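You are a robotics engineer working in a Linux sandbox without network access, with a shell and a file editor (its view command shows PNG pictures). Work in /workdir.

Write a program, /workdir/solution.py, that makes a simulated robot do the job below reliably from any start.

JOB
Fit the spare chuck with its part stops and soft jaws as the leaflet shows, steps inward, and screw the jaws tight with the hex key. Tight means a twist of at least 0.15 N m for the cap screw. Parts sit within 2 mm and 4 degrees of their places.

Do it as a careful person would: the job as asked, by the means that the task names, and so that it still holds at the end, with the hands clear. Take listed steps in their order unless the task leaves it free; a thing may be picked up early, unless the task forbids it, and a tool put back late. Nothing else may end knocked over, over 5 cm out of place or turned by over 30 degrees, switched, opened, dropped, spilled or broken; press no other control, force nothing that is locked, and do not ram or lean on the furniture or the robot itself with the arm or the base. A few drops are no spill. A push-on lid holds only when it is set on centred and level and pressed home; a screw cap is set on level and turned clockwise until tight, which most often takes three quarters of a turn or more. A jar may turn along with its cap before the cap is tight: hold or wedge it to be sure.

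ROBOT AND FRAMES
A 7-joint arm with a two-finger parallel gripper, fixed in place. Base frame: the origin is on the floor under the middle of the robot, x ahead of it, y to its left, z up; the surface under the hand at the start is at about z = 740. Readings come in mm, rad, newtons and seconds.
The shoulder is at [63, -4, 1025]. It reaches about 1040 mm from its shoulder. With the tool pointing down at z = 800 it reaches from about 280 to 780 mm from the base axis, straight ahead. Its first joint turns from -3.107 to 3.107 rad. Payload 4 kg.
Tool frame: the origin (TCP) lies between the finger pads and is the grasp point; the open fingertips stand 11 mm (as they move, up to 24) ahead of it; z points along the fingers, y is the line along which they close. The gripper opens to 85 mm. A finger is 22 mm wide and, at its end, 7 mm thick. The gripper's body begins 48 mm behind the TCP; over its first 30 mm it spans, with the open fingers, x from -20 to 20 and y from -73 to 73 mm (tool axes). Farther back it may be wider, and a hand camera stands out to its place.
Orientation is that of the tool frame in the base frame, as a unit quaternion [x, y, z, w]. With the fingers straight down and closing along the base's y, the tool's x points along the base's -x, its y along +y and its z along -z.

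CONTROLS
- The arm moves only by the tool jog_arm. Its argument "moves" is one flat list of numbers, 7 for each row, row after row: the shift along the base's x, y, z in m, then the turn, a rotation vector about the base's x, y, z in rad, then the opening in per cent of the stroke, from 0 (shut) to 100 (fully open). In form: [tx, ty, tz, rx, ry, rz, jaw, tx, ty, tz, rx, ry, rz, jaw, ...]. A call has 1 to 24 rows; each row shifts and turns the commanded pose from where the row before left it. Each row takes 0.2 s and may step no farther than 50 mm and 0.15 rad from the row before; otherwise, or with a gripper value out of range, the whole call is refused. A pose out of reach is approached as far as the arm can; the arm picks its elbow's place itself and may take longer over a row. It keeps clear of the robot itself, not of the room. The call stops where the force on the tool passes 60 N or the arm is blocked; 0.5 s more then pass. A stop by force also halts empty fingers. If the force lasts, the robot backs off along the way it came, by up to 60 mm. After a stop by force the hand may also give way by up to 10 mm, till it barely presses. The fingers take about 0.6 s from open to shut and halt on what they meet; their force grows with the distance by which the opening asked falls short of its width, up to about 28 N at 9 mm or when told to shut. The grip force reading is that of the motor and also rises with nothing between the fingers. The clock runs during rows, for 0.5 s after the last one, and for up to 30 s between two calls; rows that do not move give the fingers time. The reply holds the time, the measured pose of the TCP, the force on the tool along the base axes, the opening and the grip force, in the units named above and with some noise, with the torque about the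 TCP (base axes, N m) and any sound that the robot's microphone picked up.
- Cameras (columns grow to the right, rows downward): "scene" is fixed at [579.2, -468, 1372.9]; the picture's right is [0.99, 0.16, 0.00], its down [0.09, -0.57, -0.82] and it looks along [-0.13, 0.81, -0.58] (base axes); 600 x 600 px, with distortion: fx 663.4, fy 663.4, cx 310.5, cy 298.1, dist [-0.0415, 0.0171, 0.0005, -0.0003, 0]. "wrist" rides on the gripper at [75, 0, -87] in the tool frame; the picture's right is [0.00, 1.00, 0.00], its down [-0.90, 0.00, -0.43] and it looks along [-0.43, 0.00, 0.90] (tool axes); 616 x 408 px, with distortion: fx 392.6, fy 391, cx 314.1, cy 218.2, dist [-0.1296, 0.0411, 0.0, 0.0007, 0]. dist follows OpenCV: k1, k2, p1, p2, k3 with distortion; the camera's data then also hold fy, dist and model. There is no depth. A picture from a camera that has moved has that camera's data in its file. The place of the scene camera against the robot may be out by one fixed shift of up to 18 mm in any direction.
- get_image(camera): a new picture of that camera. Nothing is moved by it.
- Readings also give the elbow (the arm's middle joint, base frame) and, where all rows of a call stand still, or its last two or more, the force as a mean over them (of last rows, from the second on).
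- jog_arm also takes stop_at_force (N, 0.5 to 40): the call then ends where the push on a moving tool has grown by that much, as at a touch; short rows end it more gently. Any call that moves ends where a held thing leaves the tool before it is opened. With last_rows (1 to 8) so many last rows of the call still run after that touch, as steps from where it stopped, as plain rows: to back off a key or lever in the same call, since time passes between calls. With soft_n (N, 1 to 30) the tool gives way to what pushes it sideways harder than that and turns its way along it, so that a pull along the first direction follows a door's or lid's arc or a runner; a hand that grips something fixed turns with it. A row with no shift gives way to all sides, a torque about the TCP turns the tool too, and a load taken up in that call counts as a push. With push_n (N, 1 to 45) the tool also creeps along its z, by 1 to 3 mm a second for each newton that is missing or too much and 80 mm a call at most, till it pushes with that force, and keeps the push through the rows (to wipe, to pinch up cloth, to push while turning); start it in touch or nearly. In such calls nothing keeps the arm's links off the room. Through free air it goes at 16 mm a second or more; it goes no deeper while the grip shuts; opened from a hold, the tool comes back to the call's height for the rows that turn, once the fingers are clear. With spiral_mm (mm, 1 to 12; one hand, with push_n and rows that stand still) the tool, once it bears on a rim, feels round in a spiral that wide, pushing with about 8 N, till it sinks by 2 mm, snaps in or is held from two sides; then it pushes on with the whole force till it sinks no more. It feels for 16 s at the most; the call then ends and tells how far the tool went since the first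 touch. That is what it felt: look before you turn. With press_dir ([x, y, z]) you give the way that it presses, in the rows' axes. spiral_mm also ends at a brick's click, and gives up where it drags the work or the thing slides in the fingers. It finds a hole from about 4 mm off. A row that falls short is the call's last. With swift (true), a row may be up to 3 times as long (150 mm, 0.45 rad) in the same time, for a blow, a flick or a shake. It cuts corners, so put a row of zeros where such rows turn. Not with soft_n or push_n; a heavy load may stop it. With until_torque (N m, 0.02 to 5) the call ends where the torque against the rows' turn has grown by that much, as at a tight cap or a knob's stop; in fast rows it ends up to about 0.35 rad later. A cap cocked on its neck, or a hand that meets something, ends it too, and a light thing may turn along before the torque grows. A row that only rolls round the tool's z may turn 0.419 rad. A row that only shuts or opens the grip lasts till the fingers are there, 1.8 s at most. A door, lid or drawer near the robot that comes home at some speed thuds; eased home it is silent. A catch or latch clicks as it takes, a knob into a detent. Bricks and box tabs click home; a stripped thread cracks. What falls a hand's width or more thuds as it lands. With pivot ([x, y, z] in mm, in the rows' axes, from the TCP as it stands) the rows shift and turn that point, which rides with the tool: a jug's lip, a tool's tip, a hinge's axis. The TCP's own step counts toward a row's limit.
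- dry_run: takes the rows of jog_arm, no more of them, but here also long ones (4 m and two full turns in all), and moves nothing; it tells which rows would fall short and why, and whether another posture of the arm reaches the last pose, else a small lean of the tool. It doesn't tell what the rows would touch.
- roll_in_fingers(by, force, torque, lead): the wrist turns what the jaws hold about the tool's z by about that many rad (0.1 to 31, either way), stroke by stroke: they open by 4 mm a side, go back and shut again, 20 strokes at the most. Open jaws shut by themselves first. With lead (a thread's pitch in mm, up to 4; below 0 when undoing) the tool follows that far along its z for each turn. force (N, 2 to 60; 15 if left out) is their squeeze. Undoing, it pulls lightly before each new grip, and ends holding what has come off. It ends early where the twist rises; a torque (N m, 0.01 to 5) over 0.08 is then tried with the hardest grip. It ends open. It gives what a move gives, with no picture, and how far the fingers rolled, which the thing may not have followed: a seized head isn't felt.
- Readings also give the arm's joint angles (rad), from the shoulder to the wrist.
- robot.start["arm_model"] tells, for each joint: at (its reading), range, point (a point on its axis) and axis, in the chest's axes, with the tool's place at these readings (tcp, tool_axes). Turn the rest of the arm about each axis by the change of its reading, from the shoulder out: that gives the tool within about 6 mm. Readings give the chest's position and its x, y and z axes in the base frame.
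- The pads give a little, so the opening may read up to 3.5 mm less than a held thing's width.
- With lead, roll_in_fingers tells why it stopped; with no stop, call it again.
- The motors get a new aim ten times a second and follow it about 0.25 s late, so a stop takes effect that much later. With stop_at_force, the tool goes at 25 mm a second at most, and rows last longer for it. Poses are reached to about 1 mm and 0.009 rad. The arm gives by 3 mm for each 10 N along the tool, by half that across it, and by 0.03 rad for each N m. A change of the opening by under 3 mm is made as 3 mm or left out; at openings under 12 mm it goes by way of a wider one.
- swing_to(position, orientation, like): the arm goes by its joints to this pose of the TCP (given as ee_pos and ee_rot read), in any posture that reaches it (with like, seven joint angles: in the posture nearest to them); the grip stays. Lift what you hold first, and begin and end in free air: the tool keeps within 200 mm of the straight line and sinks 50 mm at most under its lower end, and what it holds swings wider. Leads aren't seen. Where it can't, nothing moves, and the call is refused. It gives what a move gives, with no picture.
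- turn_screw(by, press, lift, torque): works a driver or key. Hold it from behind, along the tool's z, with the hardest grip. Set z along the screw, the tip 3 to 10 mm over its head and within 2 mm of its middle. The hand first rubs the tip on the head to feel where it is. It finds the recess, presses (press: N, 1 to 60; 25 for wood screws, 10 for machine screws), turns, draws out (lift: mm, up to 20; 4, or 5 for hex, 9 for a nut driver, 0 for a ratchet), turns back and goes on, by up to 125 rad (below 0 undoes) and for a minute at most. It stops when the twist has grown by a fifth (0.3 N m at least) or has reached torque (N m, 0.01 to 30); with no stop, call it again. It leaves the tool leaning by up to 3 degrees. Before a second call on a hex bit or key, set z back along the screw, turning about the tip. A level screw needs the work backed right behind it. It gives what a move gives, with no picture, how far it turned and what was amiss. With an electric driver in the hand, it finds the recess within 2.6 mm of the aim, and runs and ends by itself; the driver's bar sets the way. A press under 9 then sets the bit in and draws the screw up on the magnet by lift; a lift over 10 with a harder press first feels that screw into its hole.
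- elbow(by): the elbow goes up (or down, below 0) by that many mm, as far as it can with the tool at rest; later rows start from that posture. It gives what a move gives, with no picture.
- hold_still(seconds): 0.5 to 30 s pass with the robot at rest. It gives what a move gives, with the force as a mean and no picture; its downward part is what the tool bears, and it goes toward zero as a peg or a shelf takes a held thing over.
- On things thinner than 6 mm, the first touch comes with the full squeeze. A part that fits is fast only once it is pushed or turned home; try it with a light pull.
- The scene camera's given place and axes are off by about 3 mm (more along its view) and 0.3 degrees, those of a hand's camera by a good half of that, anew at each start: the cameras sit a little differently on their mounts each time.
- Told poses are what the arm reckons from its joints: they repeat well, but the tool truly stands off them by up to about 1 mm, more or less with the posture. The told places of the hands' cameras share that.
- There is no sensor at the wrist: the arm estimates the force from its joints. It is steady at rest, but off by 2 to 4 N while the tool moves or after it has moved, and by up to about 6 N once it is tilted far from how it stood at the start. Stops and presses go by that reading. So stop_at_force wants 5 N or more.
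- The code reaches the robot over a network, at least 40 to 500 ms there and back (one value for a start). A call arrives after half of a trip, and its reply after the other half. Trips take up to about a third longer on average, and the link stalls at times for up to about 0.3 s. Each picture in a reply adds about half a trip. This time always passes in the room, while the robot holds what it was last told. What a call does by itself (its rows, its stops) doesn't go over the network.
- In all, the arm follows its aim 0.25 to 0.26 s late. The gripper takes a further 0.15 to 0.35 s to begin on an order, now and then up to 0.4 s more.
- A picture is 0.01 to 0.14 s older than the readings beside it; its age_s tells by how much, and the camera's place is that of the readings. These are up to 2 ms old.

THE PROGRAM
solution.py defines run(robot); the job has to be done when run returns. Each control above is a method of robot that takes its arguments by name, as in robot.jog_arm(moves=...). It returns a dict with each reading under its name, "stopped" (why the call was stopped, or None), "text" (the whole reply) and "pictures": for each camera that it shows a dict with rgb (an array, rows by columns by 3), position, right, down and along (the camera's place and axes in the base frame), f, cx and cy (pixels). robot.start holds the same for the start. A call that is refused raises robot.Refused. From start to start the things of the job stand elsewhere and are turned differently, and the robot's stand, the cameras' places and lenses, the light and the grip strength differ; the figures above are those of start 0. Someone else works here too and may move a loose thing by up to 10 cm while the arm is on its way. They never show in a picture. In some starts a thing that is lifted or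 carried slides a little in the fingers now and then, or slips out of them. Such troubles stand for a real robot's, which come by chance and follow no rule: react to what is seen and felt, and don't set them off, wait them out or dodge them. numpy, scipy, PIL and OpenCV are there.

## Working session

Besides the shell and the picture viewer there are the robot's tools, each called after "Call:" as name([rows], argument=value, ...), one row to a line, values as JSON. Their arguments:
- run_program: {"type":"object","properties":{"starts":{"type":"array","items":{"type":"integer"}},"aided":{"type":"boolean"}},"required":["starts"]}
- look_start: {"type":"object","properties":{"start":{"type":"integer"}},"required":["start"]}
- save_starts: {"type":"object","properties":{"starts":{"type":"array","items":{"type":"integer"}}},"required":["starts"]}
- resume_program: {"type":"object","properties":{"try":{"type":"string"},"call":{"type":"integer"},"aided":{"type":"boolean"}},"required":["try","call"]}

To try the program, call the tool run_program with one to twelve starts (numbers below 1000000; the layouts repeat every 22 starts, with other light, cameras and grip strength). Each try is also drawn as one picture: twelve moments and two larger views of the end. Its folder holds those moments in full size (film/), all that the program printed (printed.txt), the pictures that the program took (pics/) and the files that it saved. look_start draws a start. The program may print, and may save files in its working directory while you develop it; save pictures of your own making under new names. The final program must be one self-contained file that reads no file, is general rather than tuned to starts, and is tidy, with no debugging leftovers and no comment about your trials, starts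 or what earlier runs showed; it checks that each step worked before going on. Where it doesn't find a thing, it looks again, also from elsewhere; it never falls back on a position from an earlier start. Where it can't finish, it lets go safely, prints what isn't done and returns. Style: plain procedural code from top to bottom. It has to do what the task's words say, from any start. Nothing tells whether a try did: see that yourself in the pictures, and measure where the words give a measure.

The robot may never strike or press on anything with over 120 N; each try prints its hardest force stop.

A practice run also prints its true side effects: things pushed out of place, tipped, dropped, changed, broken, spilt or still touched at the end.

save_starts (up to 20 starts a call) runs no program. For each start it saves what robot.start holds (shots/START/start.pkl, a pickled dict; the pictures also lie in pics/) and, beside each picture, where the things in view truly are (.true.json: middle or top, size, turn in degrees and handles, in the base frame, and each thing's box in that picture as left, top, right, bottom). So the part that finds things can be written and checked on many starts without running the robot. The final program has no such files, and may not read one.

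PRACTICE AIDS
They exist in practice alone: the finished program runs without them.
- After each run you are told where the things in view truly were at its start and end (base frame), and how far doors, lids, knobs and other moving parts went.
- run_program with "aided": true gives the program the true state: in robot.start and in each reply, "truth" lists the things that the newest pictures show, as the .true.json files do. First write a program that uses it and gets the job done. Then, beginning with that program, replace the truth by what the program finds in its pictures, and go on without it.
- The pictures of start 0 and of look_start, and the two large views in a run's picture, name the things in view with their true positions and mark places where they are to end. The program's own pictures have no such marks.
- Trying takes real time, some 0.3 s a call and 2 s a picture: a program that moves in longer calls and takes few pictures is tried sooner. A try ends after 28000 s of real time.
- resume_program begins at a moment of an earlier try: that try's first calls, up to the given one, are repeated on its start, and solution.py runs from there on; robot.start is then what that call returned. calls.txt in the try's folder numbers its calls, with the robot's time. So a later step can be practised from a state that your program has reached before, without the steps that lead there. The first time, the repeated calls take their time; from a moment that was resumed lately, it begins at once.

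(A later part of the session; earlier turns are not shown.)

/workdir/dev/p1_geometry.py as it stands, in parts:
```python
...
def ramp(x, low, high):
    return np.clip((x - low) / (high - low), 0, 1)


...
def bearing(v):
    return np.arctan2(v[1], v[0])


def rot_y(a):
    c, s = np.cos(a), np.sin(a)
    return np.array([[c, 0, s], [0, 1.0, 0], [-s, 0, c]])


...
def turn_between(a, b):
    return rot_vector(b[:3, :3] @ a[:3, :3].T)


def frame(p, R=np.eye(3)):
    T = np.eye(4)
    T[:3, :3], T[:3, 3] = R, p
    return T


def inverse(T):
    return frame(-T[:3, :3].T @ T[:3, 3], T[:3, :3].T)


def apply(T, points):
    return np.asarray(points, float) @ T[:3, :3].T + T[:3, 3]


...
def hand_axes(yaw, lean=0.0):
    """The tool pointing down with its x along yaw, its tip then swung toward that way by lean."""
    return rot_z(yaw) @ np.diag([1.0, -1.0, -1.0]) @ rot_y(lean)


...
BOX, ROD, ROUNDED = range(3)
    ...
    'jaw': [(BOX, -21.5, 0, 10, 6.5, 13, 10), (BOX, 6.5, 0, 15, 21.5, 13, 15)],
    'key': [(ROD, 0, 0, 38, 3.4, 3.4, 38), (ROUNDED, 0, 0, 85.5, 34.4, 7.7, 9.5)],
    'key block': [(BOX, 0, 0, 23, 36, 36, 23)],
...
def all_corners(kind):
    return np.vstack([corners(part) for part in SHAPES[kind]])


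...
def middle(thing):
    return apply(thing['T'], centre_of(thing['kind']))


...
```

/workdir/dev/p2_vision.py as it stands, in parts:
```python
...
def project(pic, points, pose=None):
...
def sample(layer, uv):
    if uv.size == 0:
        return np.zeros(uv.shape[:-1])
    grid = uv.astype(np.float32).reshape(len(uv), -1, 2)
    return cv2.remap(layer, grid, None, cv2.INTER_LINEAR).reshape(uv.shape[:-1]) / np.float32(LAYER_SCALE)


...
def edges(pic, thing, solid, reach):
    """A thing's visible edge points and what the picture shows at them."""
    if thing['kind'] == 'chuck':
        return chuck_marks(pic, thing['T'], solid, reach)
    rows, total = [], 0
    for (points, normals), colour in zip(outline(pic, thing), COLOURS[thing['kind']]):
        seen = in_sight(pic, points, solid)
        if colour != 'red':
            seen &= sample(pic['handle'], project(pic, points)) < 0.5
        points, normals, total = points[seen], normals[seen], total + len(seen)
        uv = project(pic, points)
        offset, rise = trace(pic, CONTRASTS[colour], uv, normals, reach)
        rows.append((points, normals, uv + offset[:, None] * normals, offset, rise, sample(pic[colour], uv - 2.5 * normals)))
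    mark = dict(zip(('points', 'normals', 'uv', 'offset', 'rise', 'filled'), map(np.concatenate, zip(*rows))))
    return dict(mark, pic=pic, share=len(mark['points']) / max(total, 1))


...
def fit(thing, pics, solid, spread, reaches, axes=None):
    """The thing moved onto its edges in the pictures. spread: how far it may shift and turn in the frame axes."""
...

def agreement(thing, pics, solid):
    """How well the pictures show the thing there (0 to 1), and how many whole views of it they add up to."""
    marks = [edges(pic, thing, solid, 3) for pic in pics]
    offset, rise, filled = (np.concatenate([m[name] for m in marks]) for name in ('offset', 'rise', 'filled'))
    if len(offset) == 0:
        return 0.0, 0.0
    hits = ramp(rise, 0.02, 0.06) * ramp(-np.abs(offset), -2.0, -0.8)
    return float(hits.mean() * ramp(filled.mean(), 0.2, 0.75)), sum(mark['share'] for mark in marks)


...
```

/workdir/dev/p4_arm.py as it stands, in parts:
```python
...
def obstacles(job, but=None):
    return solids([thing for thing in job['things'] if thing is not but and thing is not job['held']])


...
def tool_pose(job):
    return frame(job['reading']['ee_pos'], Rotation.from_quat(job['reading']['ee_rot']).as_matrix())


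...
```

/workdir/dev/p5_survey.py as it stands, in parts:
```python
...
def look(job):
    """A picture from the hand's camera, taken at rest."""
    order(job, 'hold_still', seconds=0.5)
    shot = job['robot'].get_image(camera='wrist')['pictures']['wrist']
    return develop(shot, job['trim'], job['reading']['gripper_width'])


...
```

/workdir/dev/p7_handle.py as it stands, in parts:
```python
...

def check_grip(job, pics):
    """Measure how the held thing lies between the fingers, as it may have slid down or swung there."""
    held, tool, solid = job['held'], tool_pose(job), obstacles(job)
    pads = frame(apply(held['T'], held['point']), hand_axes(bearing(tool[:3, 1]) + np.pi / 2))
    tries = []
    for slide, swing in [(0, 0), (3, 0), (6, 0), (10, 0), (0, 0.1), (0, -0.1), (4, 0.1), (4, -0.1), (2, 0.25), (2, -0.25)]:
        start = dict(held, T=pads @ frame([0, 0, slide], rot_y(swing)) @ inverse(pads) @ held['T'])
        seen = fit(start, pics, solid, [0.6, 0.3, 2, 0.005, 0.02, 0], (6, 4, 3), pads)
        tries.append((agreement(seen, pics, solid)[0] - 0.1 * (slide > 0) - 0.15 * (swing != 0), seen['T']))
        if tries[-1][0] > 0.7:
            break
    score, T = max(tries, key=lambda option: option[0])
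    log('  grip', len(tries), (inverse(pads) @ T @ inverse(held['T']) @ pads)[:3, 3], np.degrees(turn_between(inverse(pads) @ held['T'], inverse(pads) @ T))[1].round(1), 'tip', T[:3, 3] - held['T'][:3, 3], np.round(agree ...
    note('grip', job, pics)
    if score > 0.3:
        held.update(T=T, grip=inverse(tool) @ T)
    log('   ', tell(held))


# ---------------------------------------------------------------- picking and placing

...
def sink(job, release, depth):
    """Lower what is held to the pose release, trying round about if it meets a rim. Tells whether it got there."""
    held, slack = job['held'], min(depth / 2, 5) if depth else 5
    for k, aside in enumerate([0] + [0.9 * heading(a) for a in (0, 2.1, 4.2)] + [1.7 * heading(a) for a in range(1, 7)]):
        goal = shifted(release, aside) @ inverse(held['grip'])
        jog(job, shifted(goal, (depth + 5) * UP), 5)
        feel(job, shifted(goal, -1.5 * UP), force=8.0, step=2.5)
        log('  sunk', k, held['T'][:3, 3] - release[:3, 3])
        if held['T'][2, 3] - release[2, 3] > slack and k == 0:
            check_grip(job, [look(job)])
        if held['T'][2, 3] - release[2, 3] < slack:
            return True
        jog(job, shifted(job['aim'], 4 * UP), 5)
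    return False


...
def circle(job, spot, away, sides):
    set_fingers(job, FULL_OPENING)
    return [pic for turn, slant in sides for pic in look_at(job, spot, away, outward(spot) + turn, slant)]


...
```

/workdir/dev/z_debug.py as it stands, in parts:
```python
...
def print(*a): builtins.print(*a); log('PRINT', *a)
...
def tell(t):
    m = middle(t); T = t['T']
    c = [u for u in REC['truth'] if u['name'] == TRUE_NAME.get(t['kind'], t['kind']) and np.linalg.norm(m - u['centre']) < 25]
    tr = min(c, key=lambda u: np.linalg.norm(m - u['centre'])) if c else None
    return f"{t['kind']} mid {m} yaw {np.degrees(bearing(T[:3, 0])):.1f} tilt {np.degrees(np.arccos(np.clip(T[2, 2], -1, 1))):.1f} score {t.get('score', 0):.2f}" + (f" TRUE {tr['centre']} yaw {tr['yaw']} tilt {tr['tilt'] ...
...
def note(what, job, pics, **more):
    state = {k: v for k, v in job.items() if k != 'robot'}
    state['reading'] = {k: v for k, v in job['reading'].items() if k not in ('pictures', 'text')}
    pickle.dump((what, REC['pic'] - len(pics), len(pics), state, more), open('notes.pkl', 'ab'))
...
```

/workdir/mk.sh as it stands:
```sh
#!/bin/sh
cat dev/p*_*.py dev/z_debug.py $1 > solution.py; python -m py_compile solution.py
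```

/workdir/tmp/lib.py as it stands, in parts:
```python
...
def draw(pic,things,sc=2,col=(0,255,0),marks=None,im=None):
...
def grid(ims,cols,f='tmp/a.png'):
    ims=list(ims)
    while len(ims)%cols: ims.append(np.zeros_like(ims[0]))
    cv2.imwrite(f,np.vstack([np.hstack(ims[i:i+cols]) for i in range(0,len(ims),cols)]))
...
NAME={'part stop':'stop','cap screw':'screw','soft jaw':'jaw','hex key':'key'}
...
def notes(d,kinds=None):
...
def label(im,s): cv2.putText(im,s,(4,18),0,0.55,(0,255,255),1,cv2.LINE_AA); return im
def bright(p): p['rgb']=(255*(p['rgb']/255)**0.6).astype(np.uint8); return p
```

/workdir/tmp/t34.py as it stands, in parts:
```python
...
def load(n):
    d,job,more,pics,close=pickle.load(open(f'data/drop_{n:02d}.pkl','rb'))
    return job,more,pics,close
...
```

View /workdir/tmp/a.png

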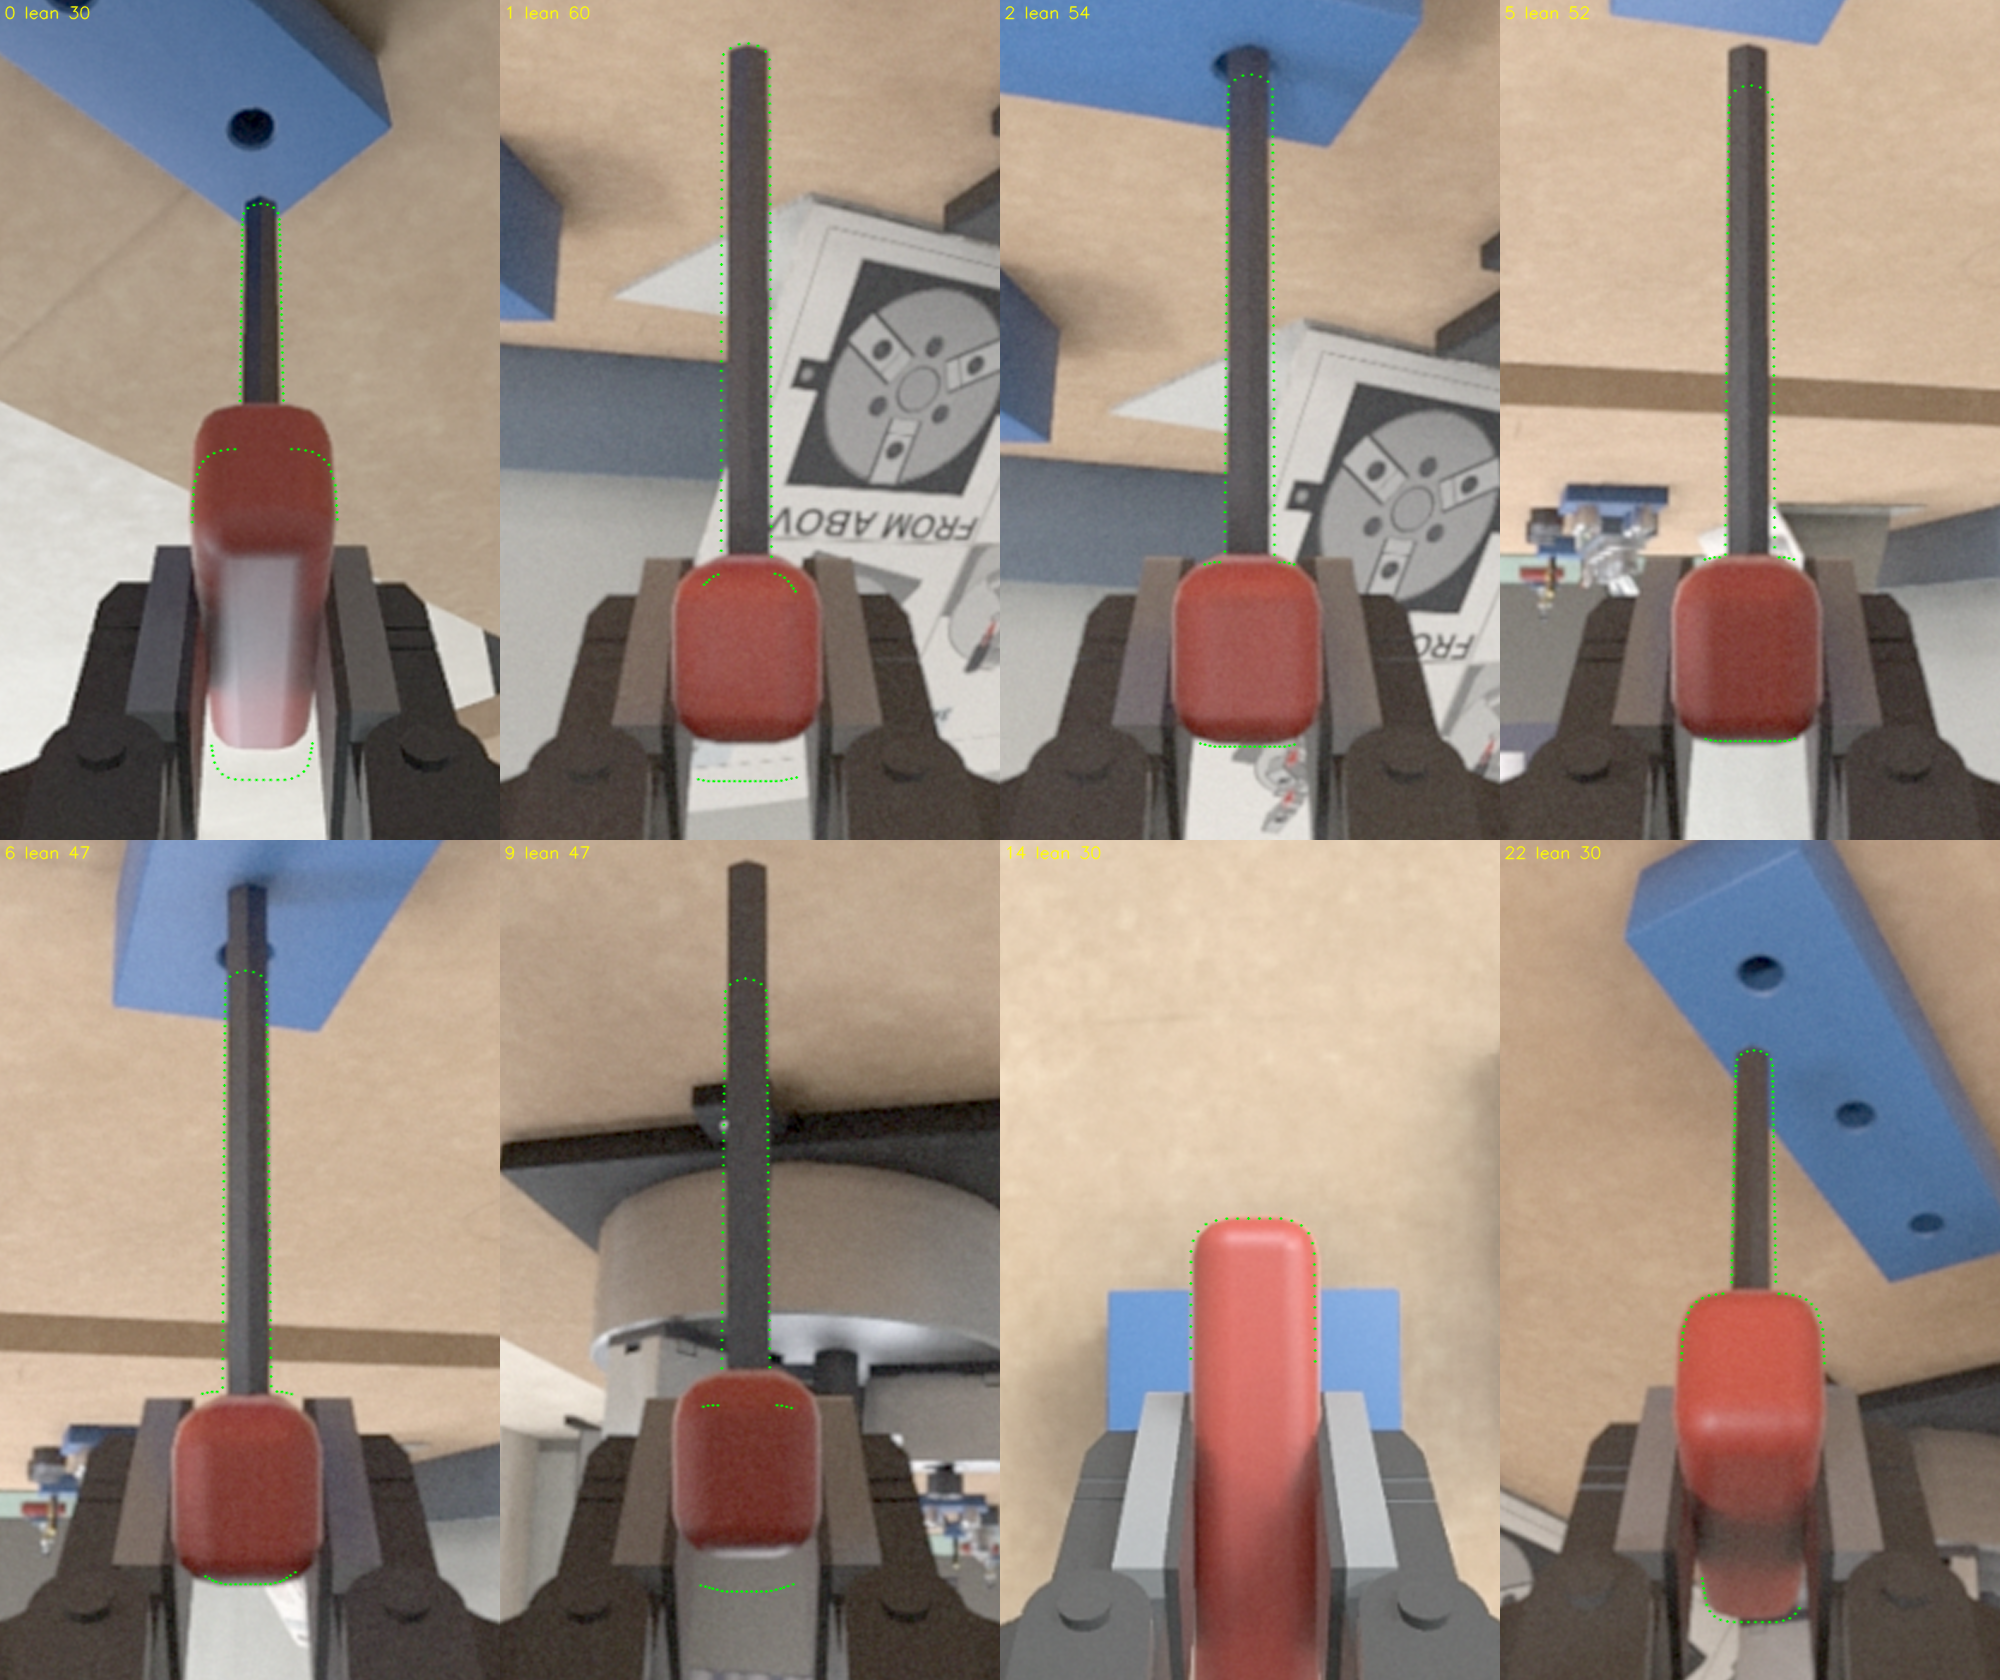

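```bash
cd /workdir && python - <<'EOF'
def sub(path, old, new):
    s=open(path).read(); assert s.count(old)==1, (path, old, s.count(old)); open(path,'w').write(s.replace(old,new))
sub('dev/p1_geometry.py', "(ROD, 0, 0, 38, 3.4, 3.4, 38)", "(ROD, 0, 0, 38, 3.45, 3.0, 38)")
sub('dev/p2_vision.py', """        rows.append((points, normals, uv + offset[:, None] * normals, offset, rise, sample(pic[colour], uv - 2.5 * normals)))
    mark = dict(zip(('points', 'normals', 'uv', 'offset', 'rise', 'filled'), map(np.concatenate, zip(*rows))))
""", """        side = np.round(np.arctan2(*normals.T) / (np.pi / 2)).astype(int) % 4
        rows.append((points, normals, uv + offset[:, None] * normals, offset, rise,
                     sample(pic[colour], uv - 2.5 * normals), 1 / np.maximum(np.bincount(side, minlength=4), 6)[side]))
    mark = dict(zip(('points', 'normals', 'uv', 'offset', 'rise', 'filled', 'rarity'), map(np.concatenate, zip(*rows))))
""")
sub('dev/p2_vision.py', """def agreement(thing, pics, solid):
    \"\"\"How well the pictures show the thing there (0 to 1), and how many whole views of it they add up to.\"\"\"
""", """def agreement(thing, pics, solid, even=False):
    \"\"\"How well the pictures show the thing there (0 to 1), and how many whole views of it they add up to.
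    With even, a short end counts as much as a long side.\"\"\"
""")
sub('dev/p2_vision.py', """    return float(hits.mean() * ramp(filled.mean(), 0.2, 0.75)), sum(mark['share'] for mark in marks)
""", """    hit = np.average(hits, weights=np.concatenate([m['rarity'] for m in marks]) if even else None)
    return float(hit * ramp(filled.mean(), 0.2, 0.75)), sum(mark['share'] for mark in marks)
""")
s=open('dev/p7_handle.py').read()
i=s.index("    tries = []\n    for slide, swing in"); j=s.index("    score, T = max(tries")
s=s[:i]+'''    tries = []
    for slide, swing in [(slide, swing) for swing in (0, 0.07, -0.07, 0.14, -0.14, 0.22, -0.22, 0.3, -0.3) for slide in (0, 3, 6, 10, -3)]:
        start = dict(held, T=pads @ frame([0, 0, slide], rot_y(swing)) @ inverse(pads) @ held['T'])
        seen = fit(start, pics, solid, [0.6, 0.3, 2, 0.005, 0.04, 0], (8, 5, 3), pads)
        change = inverse(pads) @ seen['T'] @ inverse(held['T']) @ pads
        doubt = 0.1 * ramp(abs(change[2, 3]), 0.5, 2) + 0.12 * ramp(abs(change[0, 2]), 0.01, 0.06)
        tries.append((agreement(seen, pics, solid, even=True)[0] - doubt, seen['T']))
        if tries[-1][0] > 0.78:
            break
'''+s[j:]
open('dev/p7_handle.py','w').write(s)
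EOF
cat > tmp/t54.py <<'EOF'
exec(open('/workdir/tmp/lib.py').read())
exec(os.environ.get('SET',''))
TN={v:k for k,v in NAME.items()}
if not os.path.exists('data/grips.pkl'):
    out=[]
    for d in sorted(glob.glob('runs/025_start*')):
        n=0
        for what,pics,job,more in notes(d,['grip']):
            h=job['held']; tr=[u for u in pics[0]['truth'] if u['name']==TN[h['kind']] and np.linalg.norm(middle(h)-u['centre'])<20]
            if h['kind']=='key' and h['width']>60 and h['grip'][2,2]<-0.99:
                n+=1
                if n%5!=1: continue
            if tr: out.append((d,pics[0],job,tr[0]))
    pickle.dump(out,open('data/grips.pkl','wb'))
out=pickle.load(open('data/grips.pkl','rb'))
L=[]
def log(*a): L.append(a)
def err(h,tr):
    z=apply(h['T'],all_corners(h['kind']))[:,2]
    return np.r_[middle(h)-tr['centre'],np.degrees(np.arccos(h['T'][2,2]))-tr['tilt']]
import collections; E=collections.defaultdict(list)
for i,(d,p,job,tr) in enumerate(out):
    h=job['held']; e0=err(h,tr); t=time.time(); L.clear(); check_grip(job,[p]); e1=err(h,tr); E[h['kind']].append((np.linalg.norm(e0[:3]),np.linalg.norm(e1[:3]),abs(e0[3]),abs(e1[3])))
    if np.linalg.norm(e0[:3])>2.2 or np.linalg.norm(e1[:3])>2 or abs(e1[3])>2.5 or L[0][1]>1: print(i,d[-7:],h['kind'],h['width'],e0,'->',e1,'n',L[0][1],'score',L[0][-1],'%.1fs'%(time.time()-t))
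for k,v in E.items(): print(k,len(v),np.mean(v,0),np.max(v,0))
EOF
OMP_NUM_THREADS=1 python tmp/t54.py
```

```text
3 _start0 jaw 25.9 [-0.27 -0.07  0.21  0.19] -> [ 0.3   0.64 -9.16  9.96] n 45 score 0.55 0.3s
4 _start0 jaw 25.9 [ 0.23 -0.47  0.3   0.36] -> [-0.28 -0.85  0.28  1.28] n 45 score 0.52 0.4s
5 _start0 jaw 25.9 [ 0.53 -0.72  0.02  0.16] -> [ 0.48 -0.78  0.56  1.  ] n 45 score 0.62 0.3s
6 _start0 screw 12.7 [ 0.   -0.4   1.6  -0.74] -> [ 0.16 -0.69  0.1  -0.61] n 45 score 0.73 0.3s
9 _start0 screw 12.7 [-0.12 -0.73  1.42 -1.65] -> [-0.47 -0.96  0.59 -1.62] n 45 score 0.65 0.3s
10 _start0 key 16.1 [-0.13  1.56  5.65 -0.26] -> [ 0.04  0.29 -0.12  0.04] n 4 score 0.79 0.0s
14 _start1 jaw 26.1 [-0.4   0.4  -0.46  0.32] -> [-0.47  0.3  -1.15  0.36] n 45 score 0.65 0.3s
15 _start1 jaw 26.1 [ 0.12  0.6  -0.34  0.1 ] -> [ 0.06  0.97 -0.95  1.57] n 45 score 0.57 0.3s
18 _start1 screw 12.8 [-0.07 -0.04  1.3  -1.83] -> [-0.17  0.41  0.38 -1.4 ] n 45 score 0.75 0.3s
19 _start1 screw 12.8 [ 0.53 -0.59  0.8  -2.93] -> [ 0.41 -0.58 -0.05 -2.52] n 45 score 0.7 0.5s
20 _start1 key 15.9 [-1.73 -3.86  1.97 -0.18] -> [-0.81 -1.95 -0.3   1.71] n 45 score 0.71 0.3s
21 _start1 key 15.9 [ 0.08 -0.24  2.31 -3.27] -> [ 0.   -0.82  1.56 -3.32] n 45 score 0.76 0.3s
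22 _start1 key 15.9 [ 0.46  1.37  1.71 -3.13] -> [ 0.28  1.36  2.07 -3.19] n 5 score 0.79 0.0s
23 _start1 key 15.9 [ 1.08  0.77  3.01 -4.13] -> [ 0.96  1.27  3.07 -3.86] n 11 score 0.78 0.1s
24 _start1 key 15.9 [ 1.53 -0.65  2.24 -2.24] -> [ 1.23 -0.8   2.36 -2.53] n 5 score 0.81 0.0s
25 _start1 key 15.9 [ 4.88 -2.9   4.45 -7.9 ] -> [ 4.33 -2.34  4.97 -8.49] n 45 score 0.78 0.3s
26 _start1 key 15.9 [ 4.89 -2.9   4.51 -8.18] -> [ 4.77 -2.77  4.68 -7.95] n 45 score 0.73 0.3s
27 _start1 key 15.9 [ 5.85 -3.54  4.83 -7.94] -> [ 5.63 -3.31  4.79 -7.88] n 45 score 0.72 0.3s
28 _start1 key 15.9 [  2.67  -5.89   8.23 -11.22] -> [-1.34  0.93 -1.32 -2.1 ] n 45 score 0.61 0.3s
33 start15 jaw 26.0 [-0.77  0.42  0.24  0.14] -> [-0.24 -0.15 -1.07  0.13] n 45 score 0.58 0.3s
34 start15 jaw 26.0 [-0.68 -0.24  3.13 -0.69] -> [-0.55 -0.12 -0.35  1.37] n 45 score 0.69 0.3s
35 start15 jaw 26.0 [-0.38 -0.18 -0.07  0.13] -> [-0.55 -0.56 -0.61  1.85] n 45 score 0.77 0.3s
41 start15 key 69.5 [-0.49 -0.28  4.24 -0.36] -> [-0.74 -0.41 -0.9  -0.52] n 2 score 0.81 0.0s
52 _start2 jaw 26.0 [ 0.32 -0.61 -0.29  0.32] -> [-0.06 -0.65 -1.32  0.38] n 45 score 0.4 0.4s
53 _start2 jaw 26.0 [ 0.11  0.09 -0.39  0.17] -> [ 0.17  0.17 -0.08  0.73] n 45 score 0.72 0.3s
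54 _start2 jaw 26.0 [-0.4  -0.28  0.01  0.13] -> [-0.49 -0.24  0.45  0.28] n 45 score 0.53 0.3s
67 _start3 jaw 25.9 [ 0.37 -0.1   0.56  0.05] -> [-0.25  0.02 -0.39  0.84] n 45 score 0.72 0.4s
68 _start3 jaw 25.9 [-0.44 -0.41  1.88 -0.66] -> [-0.28 -0.91 -1.11  0.71] n 45 score 0.58 0.4s
69 _start3 jaw 25.9 [-0.07 -0.12  0.67  0.13] -> [-0.09 -0.07  1.05  0.43] n 45 score 0.5 0.3s
71 _start3 screw 12.8 [ 0.39 -0.38  1.3   0.23] -> [ 0.55 -0.41  1.01  0.63] n 5 score 0.79 0.0s
75 _start3 key 69.7 [-0.96 -0.66  5.17  0.23] -> [-0.83 -0.61 -0.5   0.42] n 3 score 0.79 0.0s
78 _start3 key 69.7 [-0.29 -0.46  5.43  0.42] -> [-0.92 -0.35 -1.22  0.73] n 45 score 0.77 0.4s
82 _start4 jaw 26.0 [-0.25 -0.89 -0.22  0.28] -> [-0.14 -1.48 -1.02  0.27] n 45 score 0.75 0.4s
83 _start4 jaw 26.0 [ 0.28 -0.7   0.1   0.26] -> [ 0.14 -0.68  0.14  1.22] n 45 score 0.72 0.3s
84 _start4 jaw 26.0 [ 0.67 -0.56  0.09  0.17] -> [ 0.91 -0.72  0.36  1.3 ] n 45 score 0.72 0.3s
85 _start4 screw 12.7 [ 0.2  -0.44  1.4  -0.81] -> [ 0.12 -0.39  0.17 -0.94] n 45 score 0.67 0.3s
88 _start6 stop 15.6 [0.17 0.26 0.04 0.15] -> [ 0.11  0.37 -0.49  0.39] n 45 score 0.75 0.3s
89 _start6 stop 15.6 [-0.6   1.29 -0.15  0.13] -> [-0.59  1.07  0.2   0.84] n 45 score 0.63 0.3s
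91 _start6 jaw 26.0 [-0.34  0.09 -0.45  0.11] -> [-0.27  0.28 -1.19  0.81] n 45 score 0.62 0.4s
92 _start6 jaw 26.0 [ 0.06 -0.35 -0.46  0.21] -> [ 0.13 -0.56 -2.02  0.3 ] n 45 score 0.45 0.4s
93 _start6 jaw 26.0 [ 0.62 -0.13 -0.55  0.13] -> [ 0.36 -0.17 -1.07  1.17] n 45 score 0.78 0.3s
94 _start6 screw 12.8 [ 0.22  0.67  0.67 -0.83] -> [ 1.6  -3.82  0.04 14.08] n 45 score 0.57 0.3s
95 _start6 screw 12.8 [-0.03  0.29  0.58 -0.83] -> [-0.21  0.49 -0.04 -0.11] n 45 score 0.76 0.3s
96 _start6 screw 12.8 [ 0.05  0.44  0.89 -0.8 ] -> [ 0.2   0.16  0.13 -0.19] n 45 score 0.7 0.3s
101 _start6 key 69.6 [ 0.31  0.4  -1.15 -0.81] -> [ 0.64  0.4  -1.28 -0.79] n 2 score 0.79 0.0s
stop 22 [0.86 0.75 0.19 0.42] [2.18 1.23 0.96 0.87]
jaw 21 [0.85 1.49 0.24 1.3 ] [3.21 9.18 0.69 9.96]
screw 23 [1.   0.96 0.85 1.28] [ 1.65  4.14  2.93 14.08]
key 39 [2.52 1.75 1.69 1.45] [10.47  8.1  11.22  8.49]
```

```bash
cd /workdir && python - <<'EOF'
s=open('dev/p7_handle.py').read()
i=s.index("def check_grip"); j=s.index("# ---------------------------------------------------------------- picking and placing")
s=s[:i]+'''def check_grip(job, pics, rim=None):
    """Measure how the held thing lies between the fingers, as it may have slid down or swung there.
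    If its tip stands on a rim, that height tells the slide, and the picture has only to tell the swing."""
    held, tool, solid = job['held'], tool_pose(job), obstacles(job)
    pads = frame(apply(held['T'], held['point']), hand_axes(bearing(tool[:3, 1]) + np.pi / 2))
    slides, play = ((0, 3, 6, 10), 2) if rim is None else ([held['T'][2, 3] - rim], 0.3)
    swings = [0, 0.07, -0.07] + [0.14, -0.14, 0.22, -0.22, 0.3, -0.3] * (rim is not None or held['kind'] == 'key')
    tries = []
    for slide, swing in [(slide, swing) for swing in swings for slide in slides]:
        start = dict(held, T=pads @ frame([0, 0, slide], rot_y(swing)) @ inverse(pads) @ held['T'])
        seen = fit(start, pics, solid, [0.6, 0.3, play, 0.005, 0.025, 0], (8, 5, 3), pads)
        change = inverse(pads) @ seen['T'] @ inverse(held['T']) @ pads
        doubt = 0.1 * ramp(abs(change[2, 3] - slides[0]), 0.5, 2) + 0.15 * ramp(abs(change[0, 2]), 0.01, 0.06)
        tries.append((agreement(seen, pics, solid, even=True)[0] - doubt, seen['T']))
        if tries[-1][0] > 0.78:
            break
    score, T = max(tries, key=lambda option: option[0])
    log('  grip', len(tries), (inverse(pads) @ T @ inverse(held['T']) @ pads)[:3, 3], np.degrees(turn_between(inverse(pads) @ held['T'], inverse(pads) @ T))[1].round(1), 'tip', T[:3, 3] - held['T'][:3, 3], np.round(agreement(held, pics, solid), 2), round(score, 2))
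    note('grip', job, pics, rim=rim)
    if score > 0.3:
        held.update(T=T, grip=inverse(tool) @ T)
    log('   ', tell(held))


'''+s[j:]
old="""        if held['T'][2, 3] - release[2, 3] > slack and k == 0:
            check_grip(job, [look(job)])
"""
new="""        if held['T'][2, 3] - release[2, 3] > slack and k % 4 == 0:
            rim = release[2, 3] + depth
            check_grip(job, [look(job)], rim if depth > 10 and -2 < held['T'][2, 3] - rim < 12 else None)
"""
assert old in s
s=s.replace(old,new)
open('dev/p7_handle.py','w').write(s)
EOF
sed -i 's/check_grip(job,\[p\]); e1/check_grip(job,[p],job["top"]+26 if i in (21,23,25,27) else None); e1/; s/ or L\[0\]\[1\]>1:/:/' tmp/t54.py; OMP_NUM_THREADS=1 python tmp/t54.py
```

```text
3 _start0 jaw 25.9 [-0.27 -0.07  0.21  0.19] -> [ 0.08  0.41 -7.03  7.34] n 12 score 0.46 0.1s
10 _start0 key 16.1 [-0.13  1.56  5.65 -0.26] -> [0.03 0.4  0.04 0.11] n 11 score 0.8 0.1s
19 _start1 screw 12.8 [ 0.53 -0.59  0.8  -2.93] -> [ 0.38 -0.52 -0.07 -2.73] n 12 score 0.7 0.1s
20 _start1 key 15.9 [-1.73 -3.86  1.97 -0.18] -> [-1.37 -2.99 -1.4   0.16] n 36 score 0.69 0.3s
21 _start1 key 15.9 [ 0.08 -0.24  2.31 -3.27] -> [-0.79 -2.32  0.25 -2.26] n 9 score 0.77 0.1s
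22 _start1 key 15.9 [ 0.46  1.37  1.71 -3.13] -> [-0.06  0.72  1.54 -3.32] n 36 score 0.76 0.3s
23 _start1 key 15.9 [ 1.08  0.77  3.01 -4.13] -> [-0.69 -1.83  0.38 -2.38] n 9 score 0.74 0.1s
24 _start1 key 15.9 [ 1.53 -0.65  2.24 -2.24] -> [ 0.68 -0.48  1.88 -3.35] n 1 score 0.79 0.0s
25 _start1 key 15.9 [ 4.88 -2.9   4.45 -7.9 ] -> [-0.75  0.68  0.62 -4.17] n 9 score 0.57 0.1s
26 _start1 key 15.9 [ 4.89 -2.9   4.51 -8.18] -> [ 4.67 -2.71  4.71 -8.11] n 36 score 0.72 0.3s
27 _start1 key 15.9 [ 5.85 -3.54  4.83 -7.94] -> [ 0.35 -0.2   0.54 -4.33] n 9 score 0.57 0.1s
28 _start1 key 15.9 [  2.67  -5.89   8.23 -11.22] -> [-1.34  0.93 -1.33 -2.09] n 36 score 0.58 0.3s
34 start15 jaw 26.0 [-0.68 -0.24  3.13 -0.69] -> [-0.68 -0.19 -0.18  1.16] n 12 score 0.67 0.1s
41 start15 key 69.5 [-0.49 -0.28  4.24 -0.36] -> [-0.74 -0.41 -0.89 -0.51] n 2 score 0.81 0.0s
75 _start3 key 69.7 [-0.96 -0.66  5.17  0.23] -> [-0.75 -0.54 -0.64  0.45] n 4 score 0.78 0.0s
78 _start3 key 69.7 [-0.29 -0.46  5.43  0.42] -> [-0.9  -0.34 -1.22  0.72] n 36 score 0.77 0.3s
92 _start6 jaw 26.0 [ 0.06 -0.35 -0.46  0.21] -> [ 0.12 -0.58 -2.05  0.27] n 12 score 0.45 0.1s
stop 22 [0.86 0.72 0.19 0.35] [2.18 1.1  0.96 0.78]
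jaw 21 [0.85 1.42 0.24 1.09] [3.21 7.05 0.69 7.34]
screw 23 [1.   0.89 0.85 0.69] [1.65 1.94 2.93 2.73]
key 39 [2.52 1.39 1.69 1.19] [10.47  7.16 11.22  8.11]
```

```bash
cd /workdir && cat > tmp/t55.py <<'EOF'
exec(open('/workdir/tmp/lib.py').read())
out=pickle.load(open('data/grips.pkl','rb')); ims=[]
for i in map(int,sys.argv[1:]):
    d,p,job,tr=out[i]; h=job['held']; p=bright(p)
    im=draw(p,[],2.0)
    for col in ((0,255,0),(0,0,255)):
        m=edges(p,h,obstacles(job,h),4)
        for uv in project(p,m['points']): cv2.circle(im,tuple(np.round(((uv+0.5)*2.0-0.5)*16).astype(int)),14,col,-1,cv2.LINE_AA,4)
        check_grip(job,[p])
    ims.append(label(im[200:760,390:870].copy(),f'{i}'))
grid(ims,4)
EOF
OMP_NUM_THREADS=1 python tmp/t55.py 3 4 34 52 54 68 92 94
```

```text
(no output)
```

View /workdir/tmp/a.png

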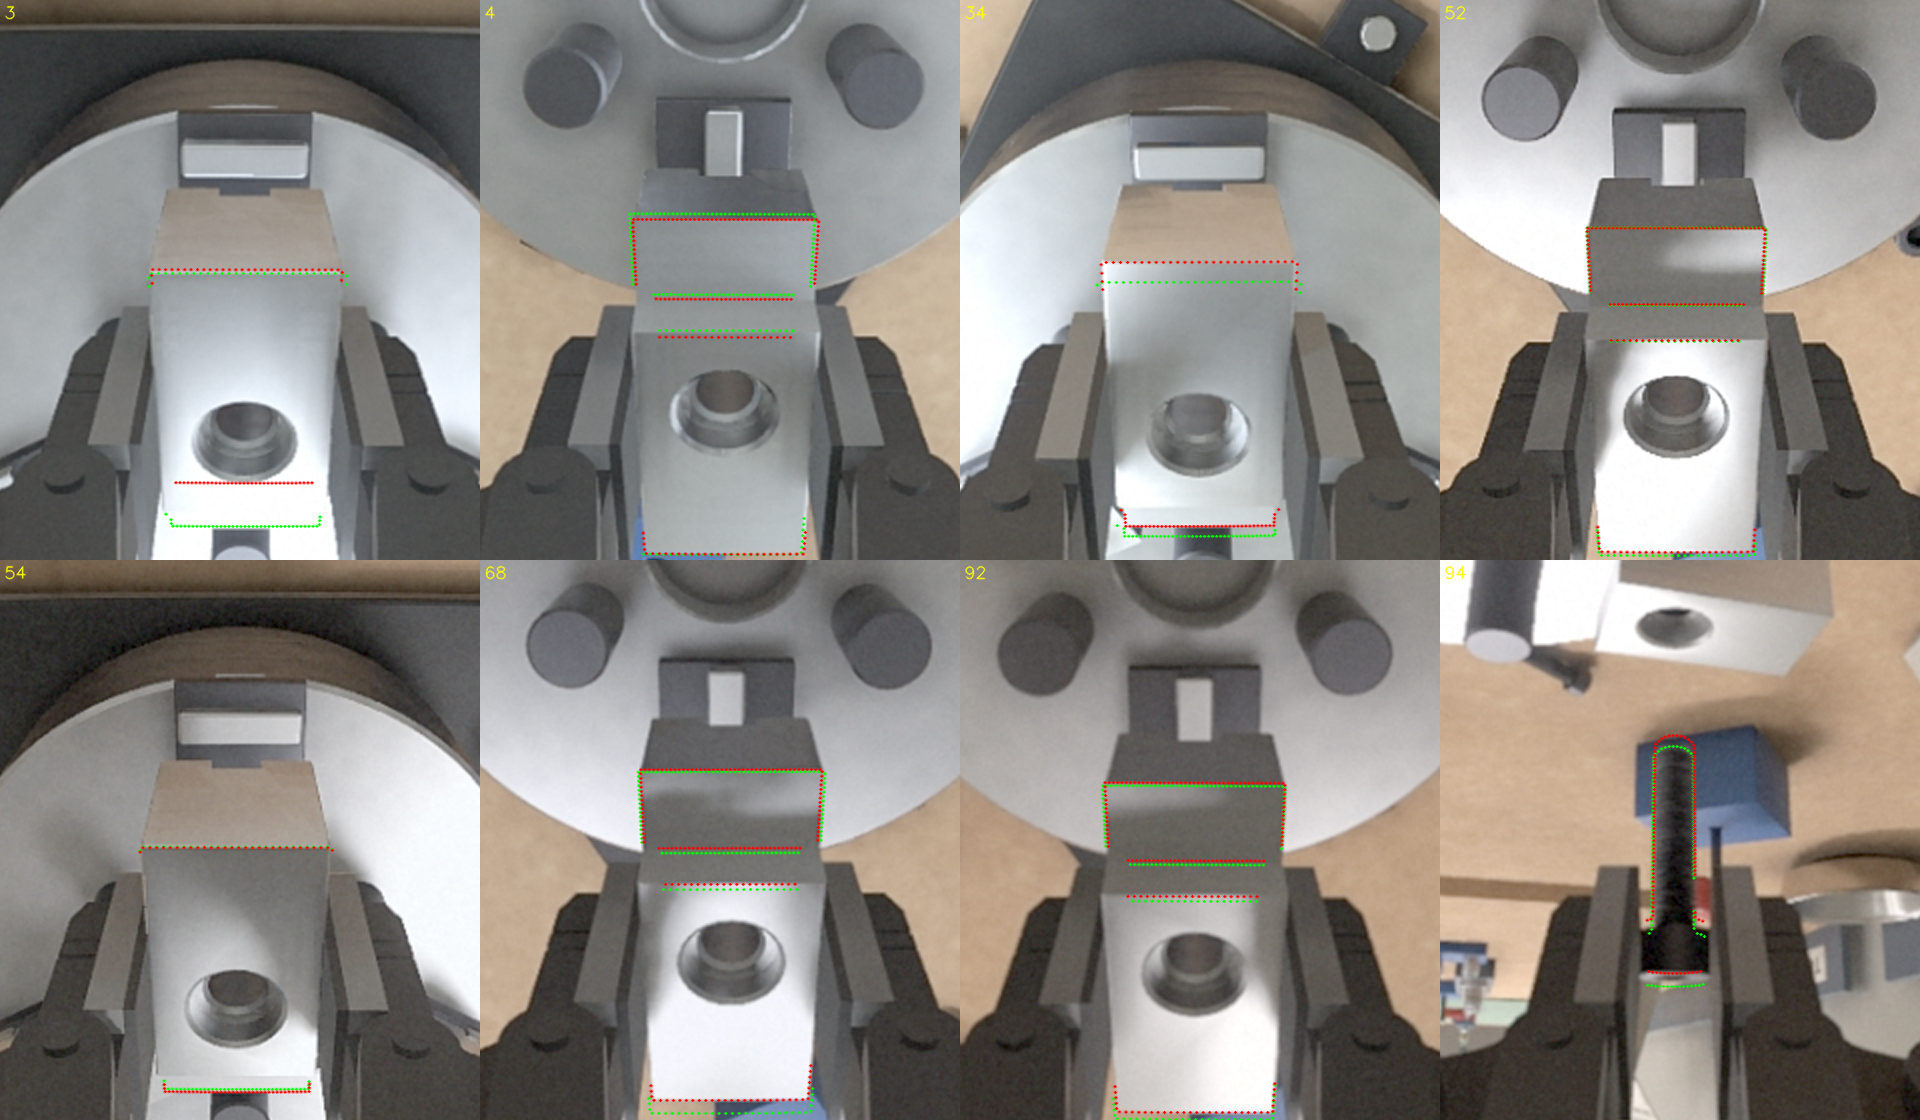

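```bash
cd /workdir && python - <<'EOF'
def sub(path, old, new):
    s=open(path).read(); assert s.count(old)==1, (path, old, s.count(old)); open(path,'w').write(s.replace(old,new))
sub('dev/p7_handle.py', "def check_grip(job, pics, rim=None):", "def check_grip(job, pics, stuck=False, rim=None):")
sub('dev/p7_handle.py', "    swings = [0, 0.07, -0.07] + [0.14, -0.14, 0.22, -0.22, 0.3, -0.3] * (rim is not None or held['kind'] == 'key')\n",
 "    swings = (0, 0.07, -0.07, 0.14, -0.14, 0.22, -0.22, 0.3, -0.3) if stuck or held['kind'] == 'key' else (0,)\n")
sub('dev/p7_handle.py', "check_grip(job, [look(job)], rim if", "check_grip(job, [look(job)], True, rim if")
EOF
sed -i 's/check_grip(job,\[p\],job/check_grip(job,[p],False,job/' tmp/t54.py; OMP_NUM_THREADS=1 python tmp/t54.py | tail -5; ./mk.sh; free -m
```

```text
92 _start6 jaw 26.0 [ 0.06 -0.35 -0.46  0.21] -> [ 0.12 -0.58 -2.05  0.27] n 4 score 0.45 0.0s
stop 22 [0.86 0.72 0.19 0.35] [2.18 1.1  0.96 0.78]
jaw 21 [0.85 1.08 0.24 0.84] [3.21 2.14 0.69 1.56]
screw 23 [1.   0.89 0.85 0.69] [1.65 1.94 2.93 2.73]
key 39 [2.52 1.39 1.69 1.19] [10.47  7.16 11.22  8.11]
               total        used        free      shared  buff/cache   available
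Mem:            3984         361        2724          13        1134        3623
Swap:              0           0           0
```

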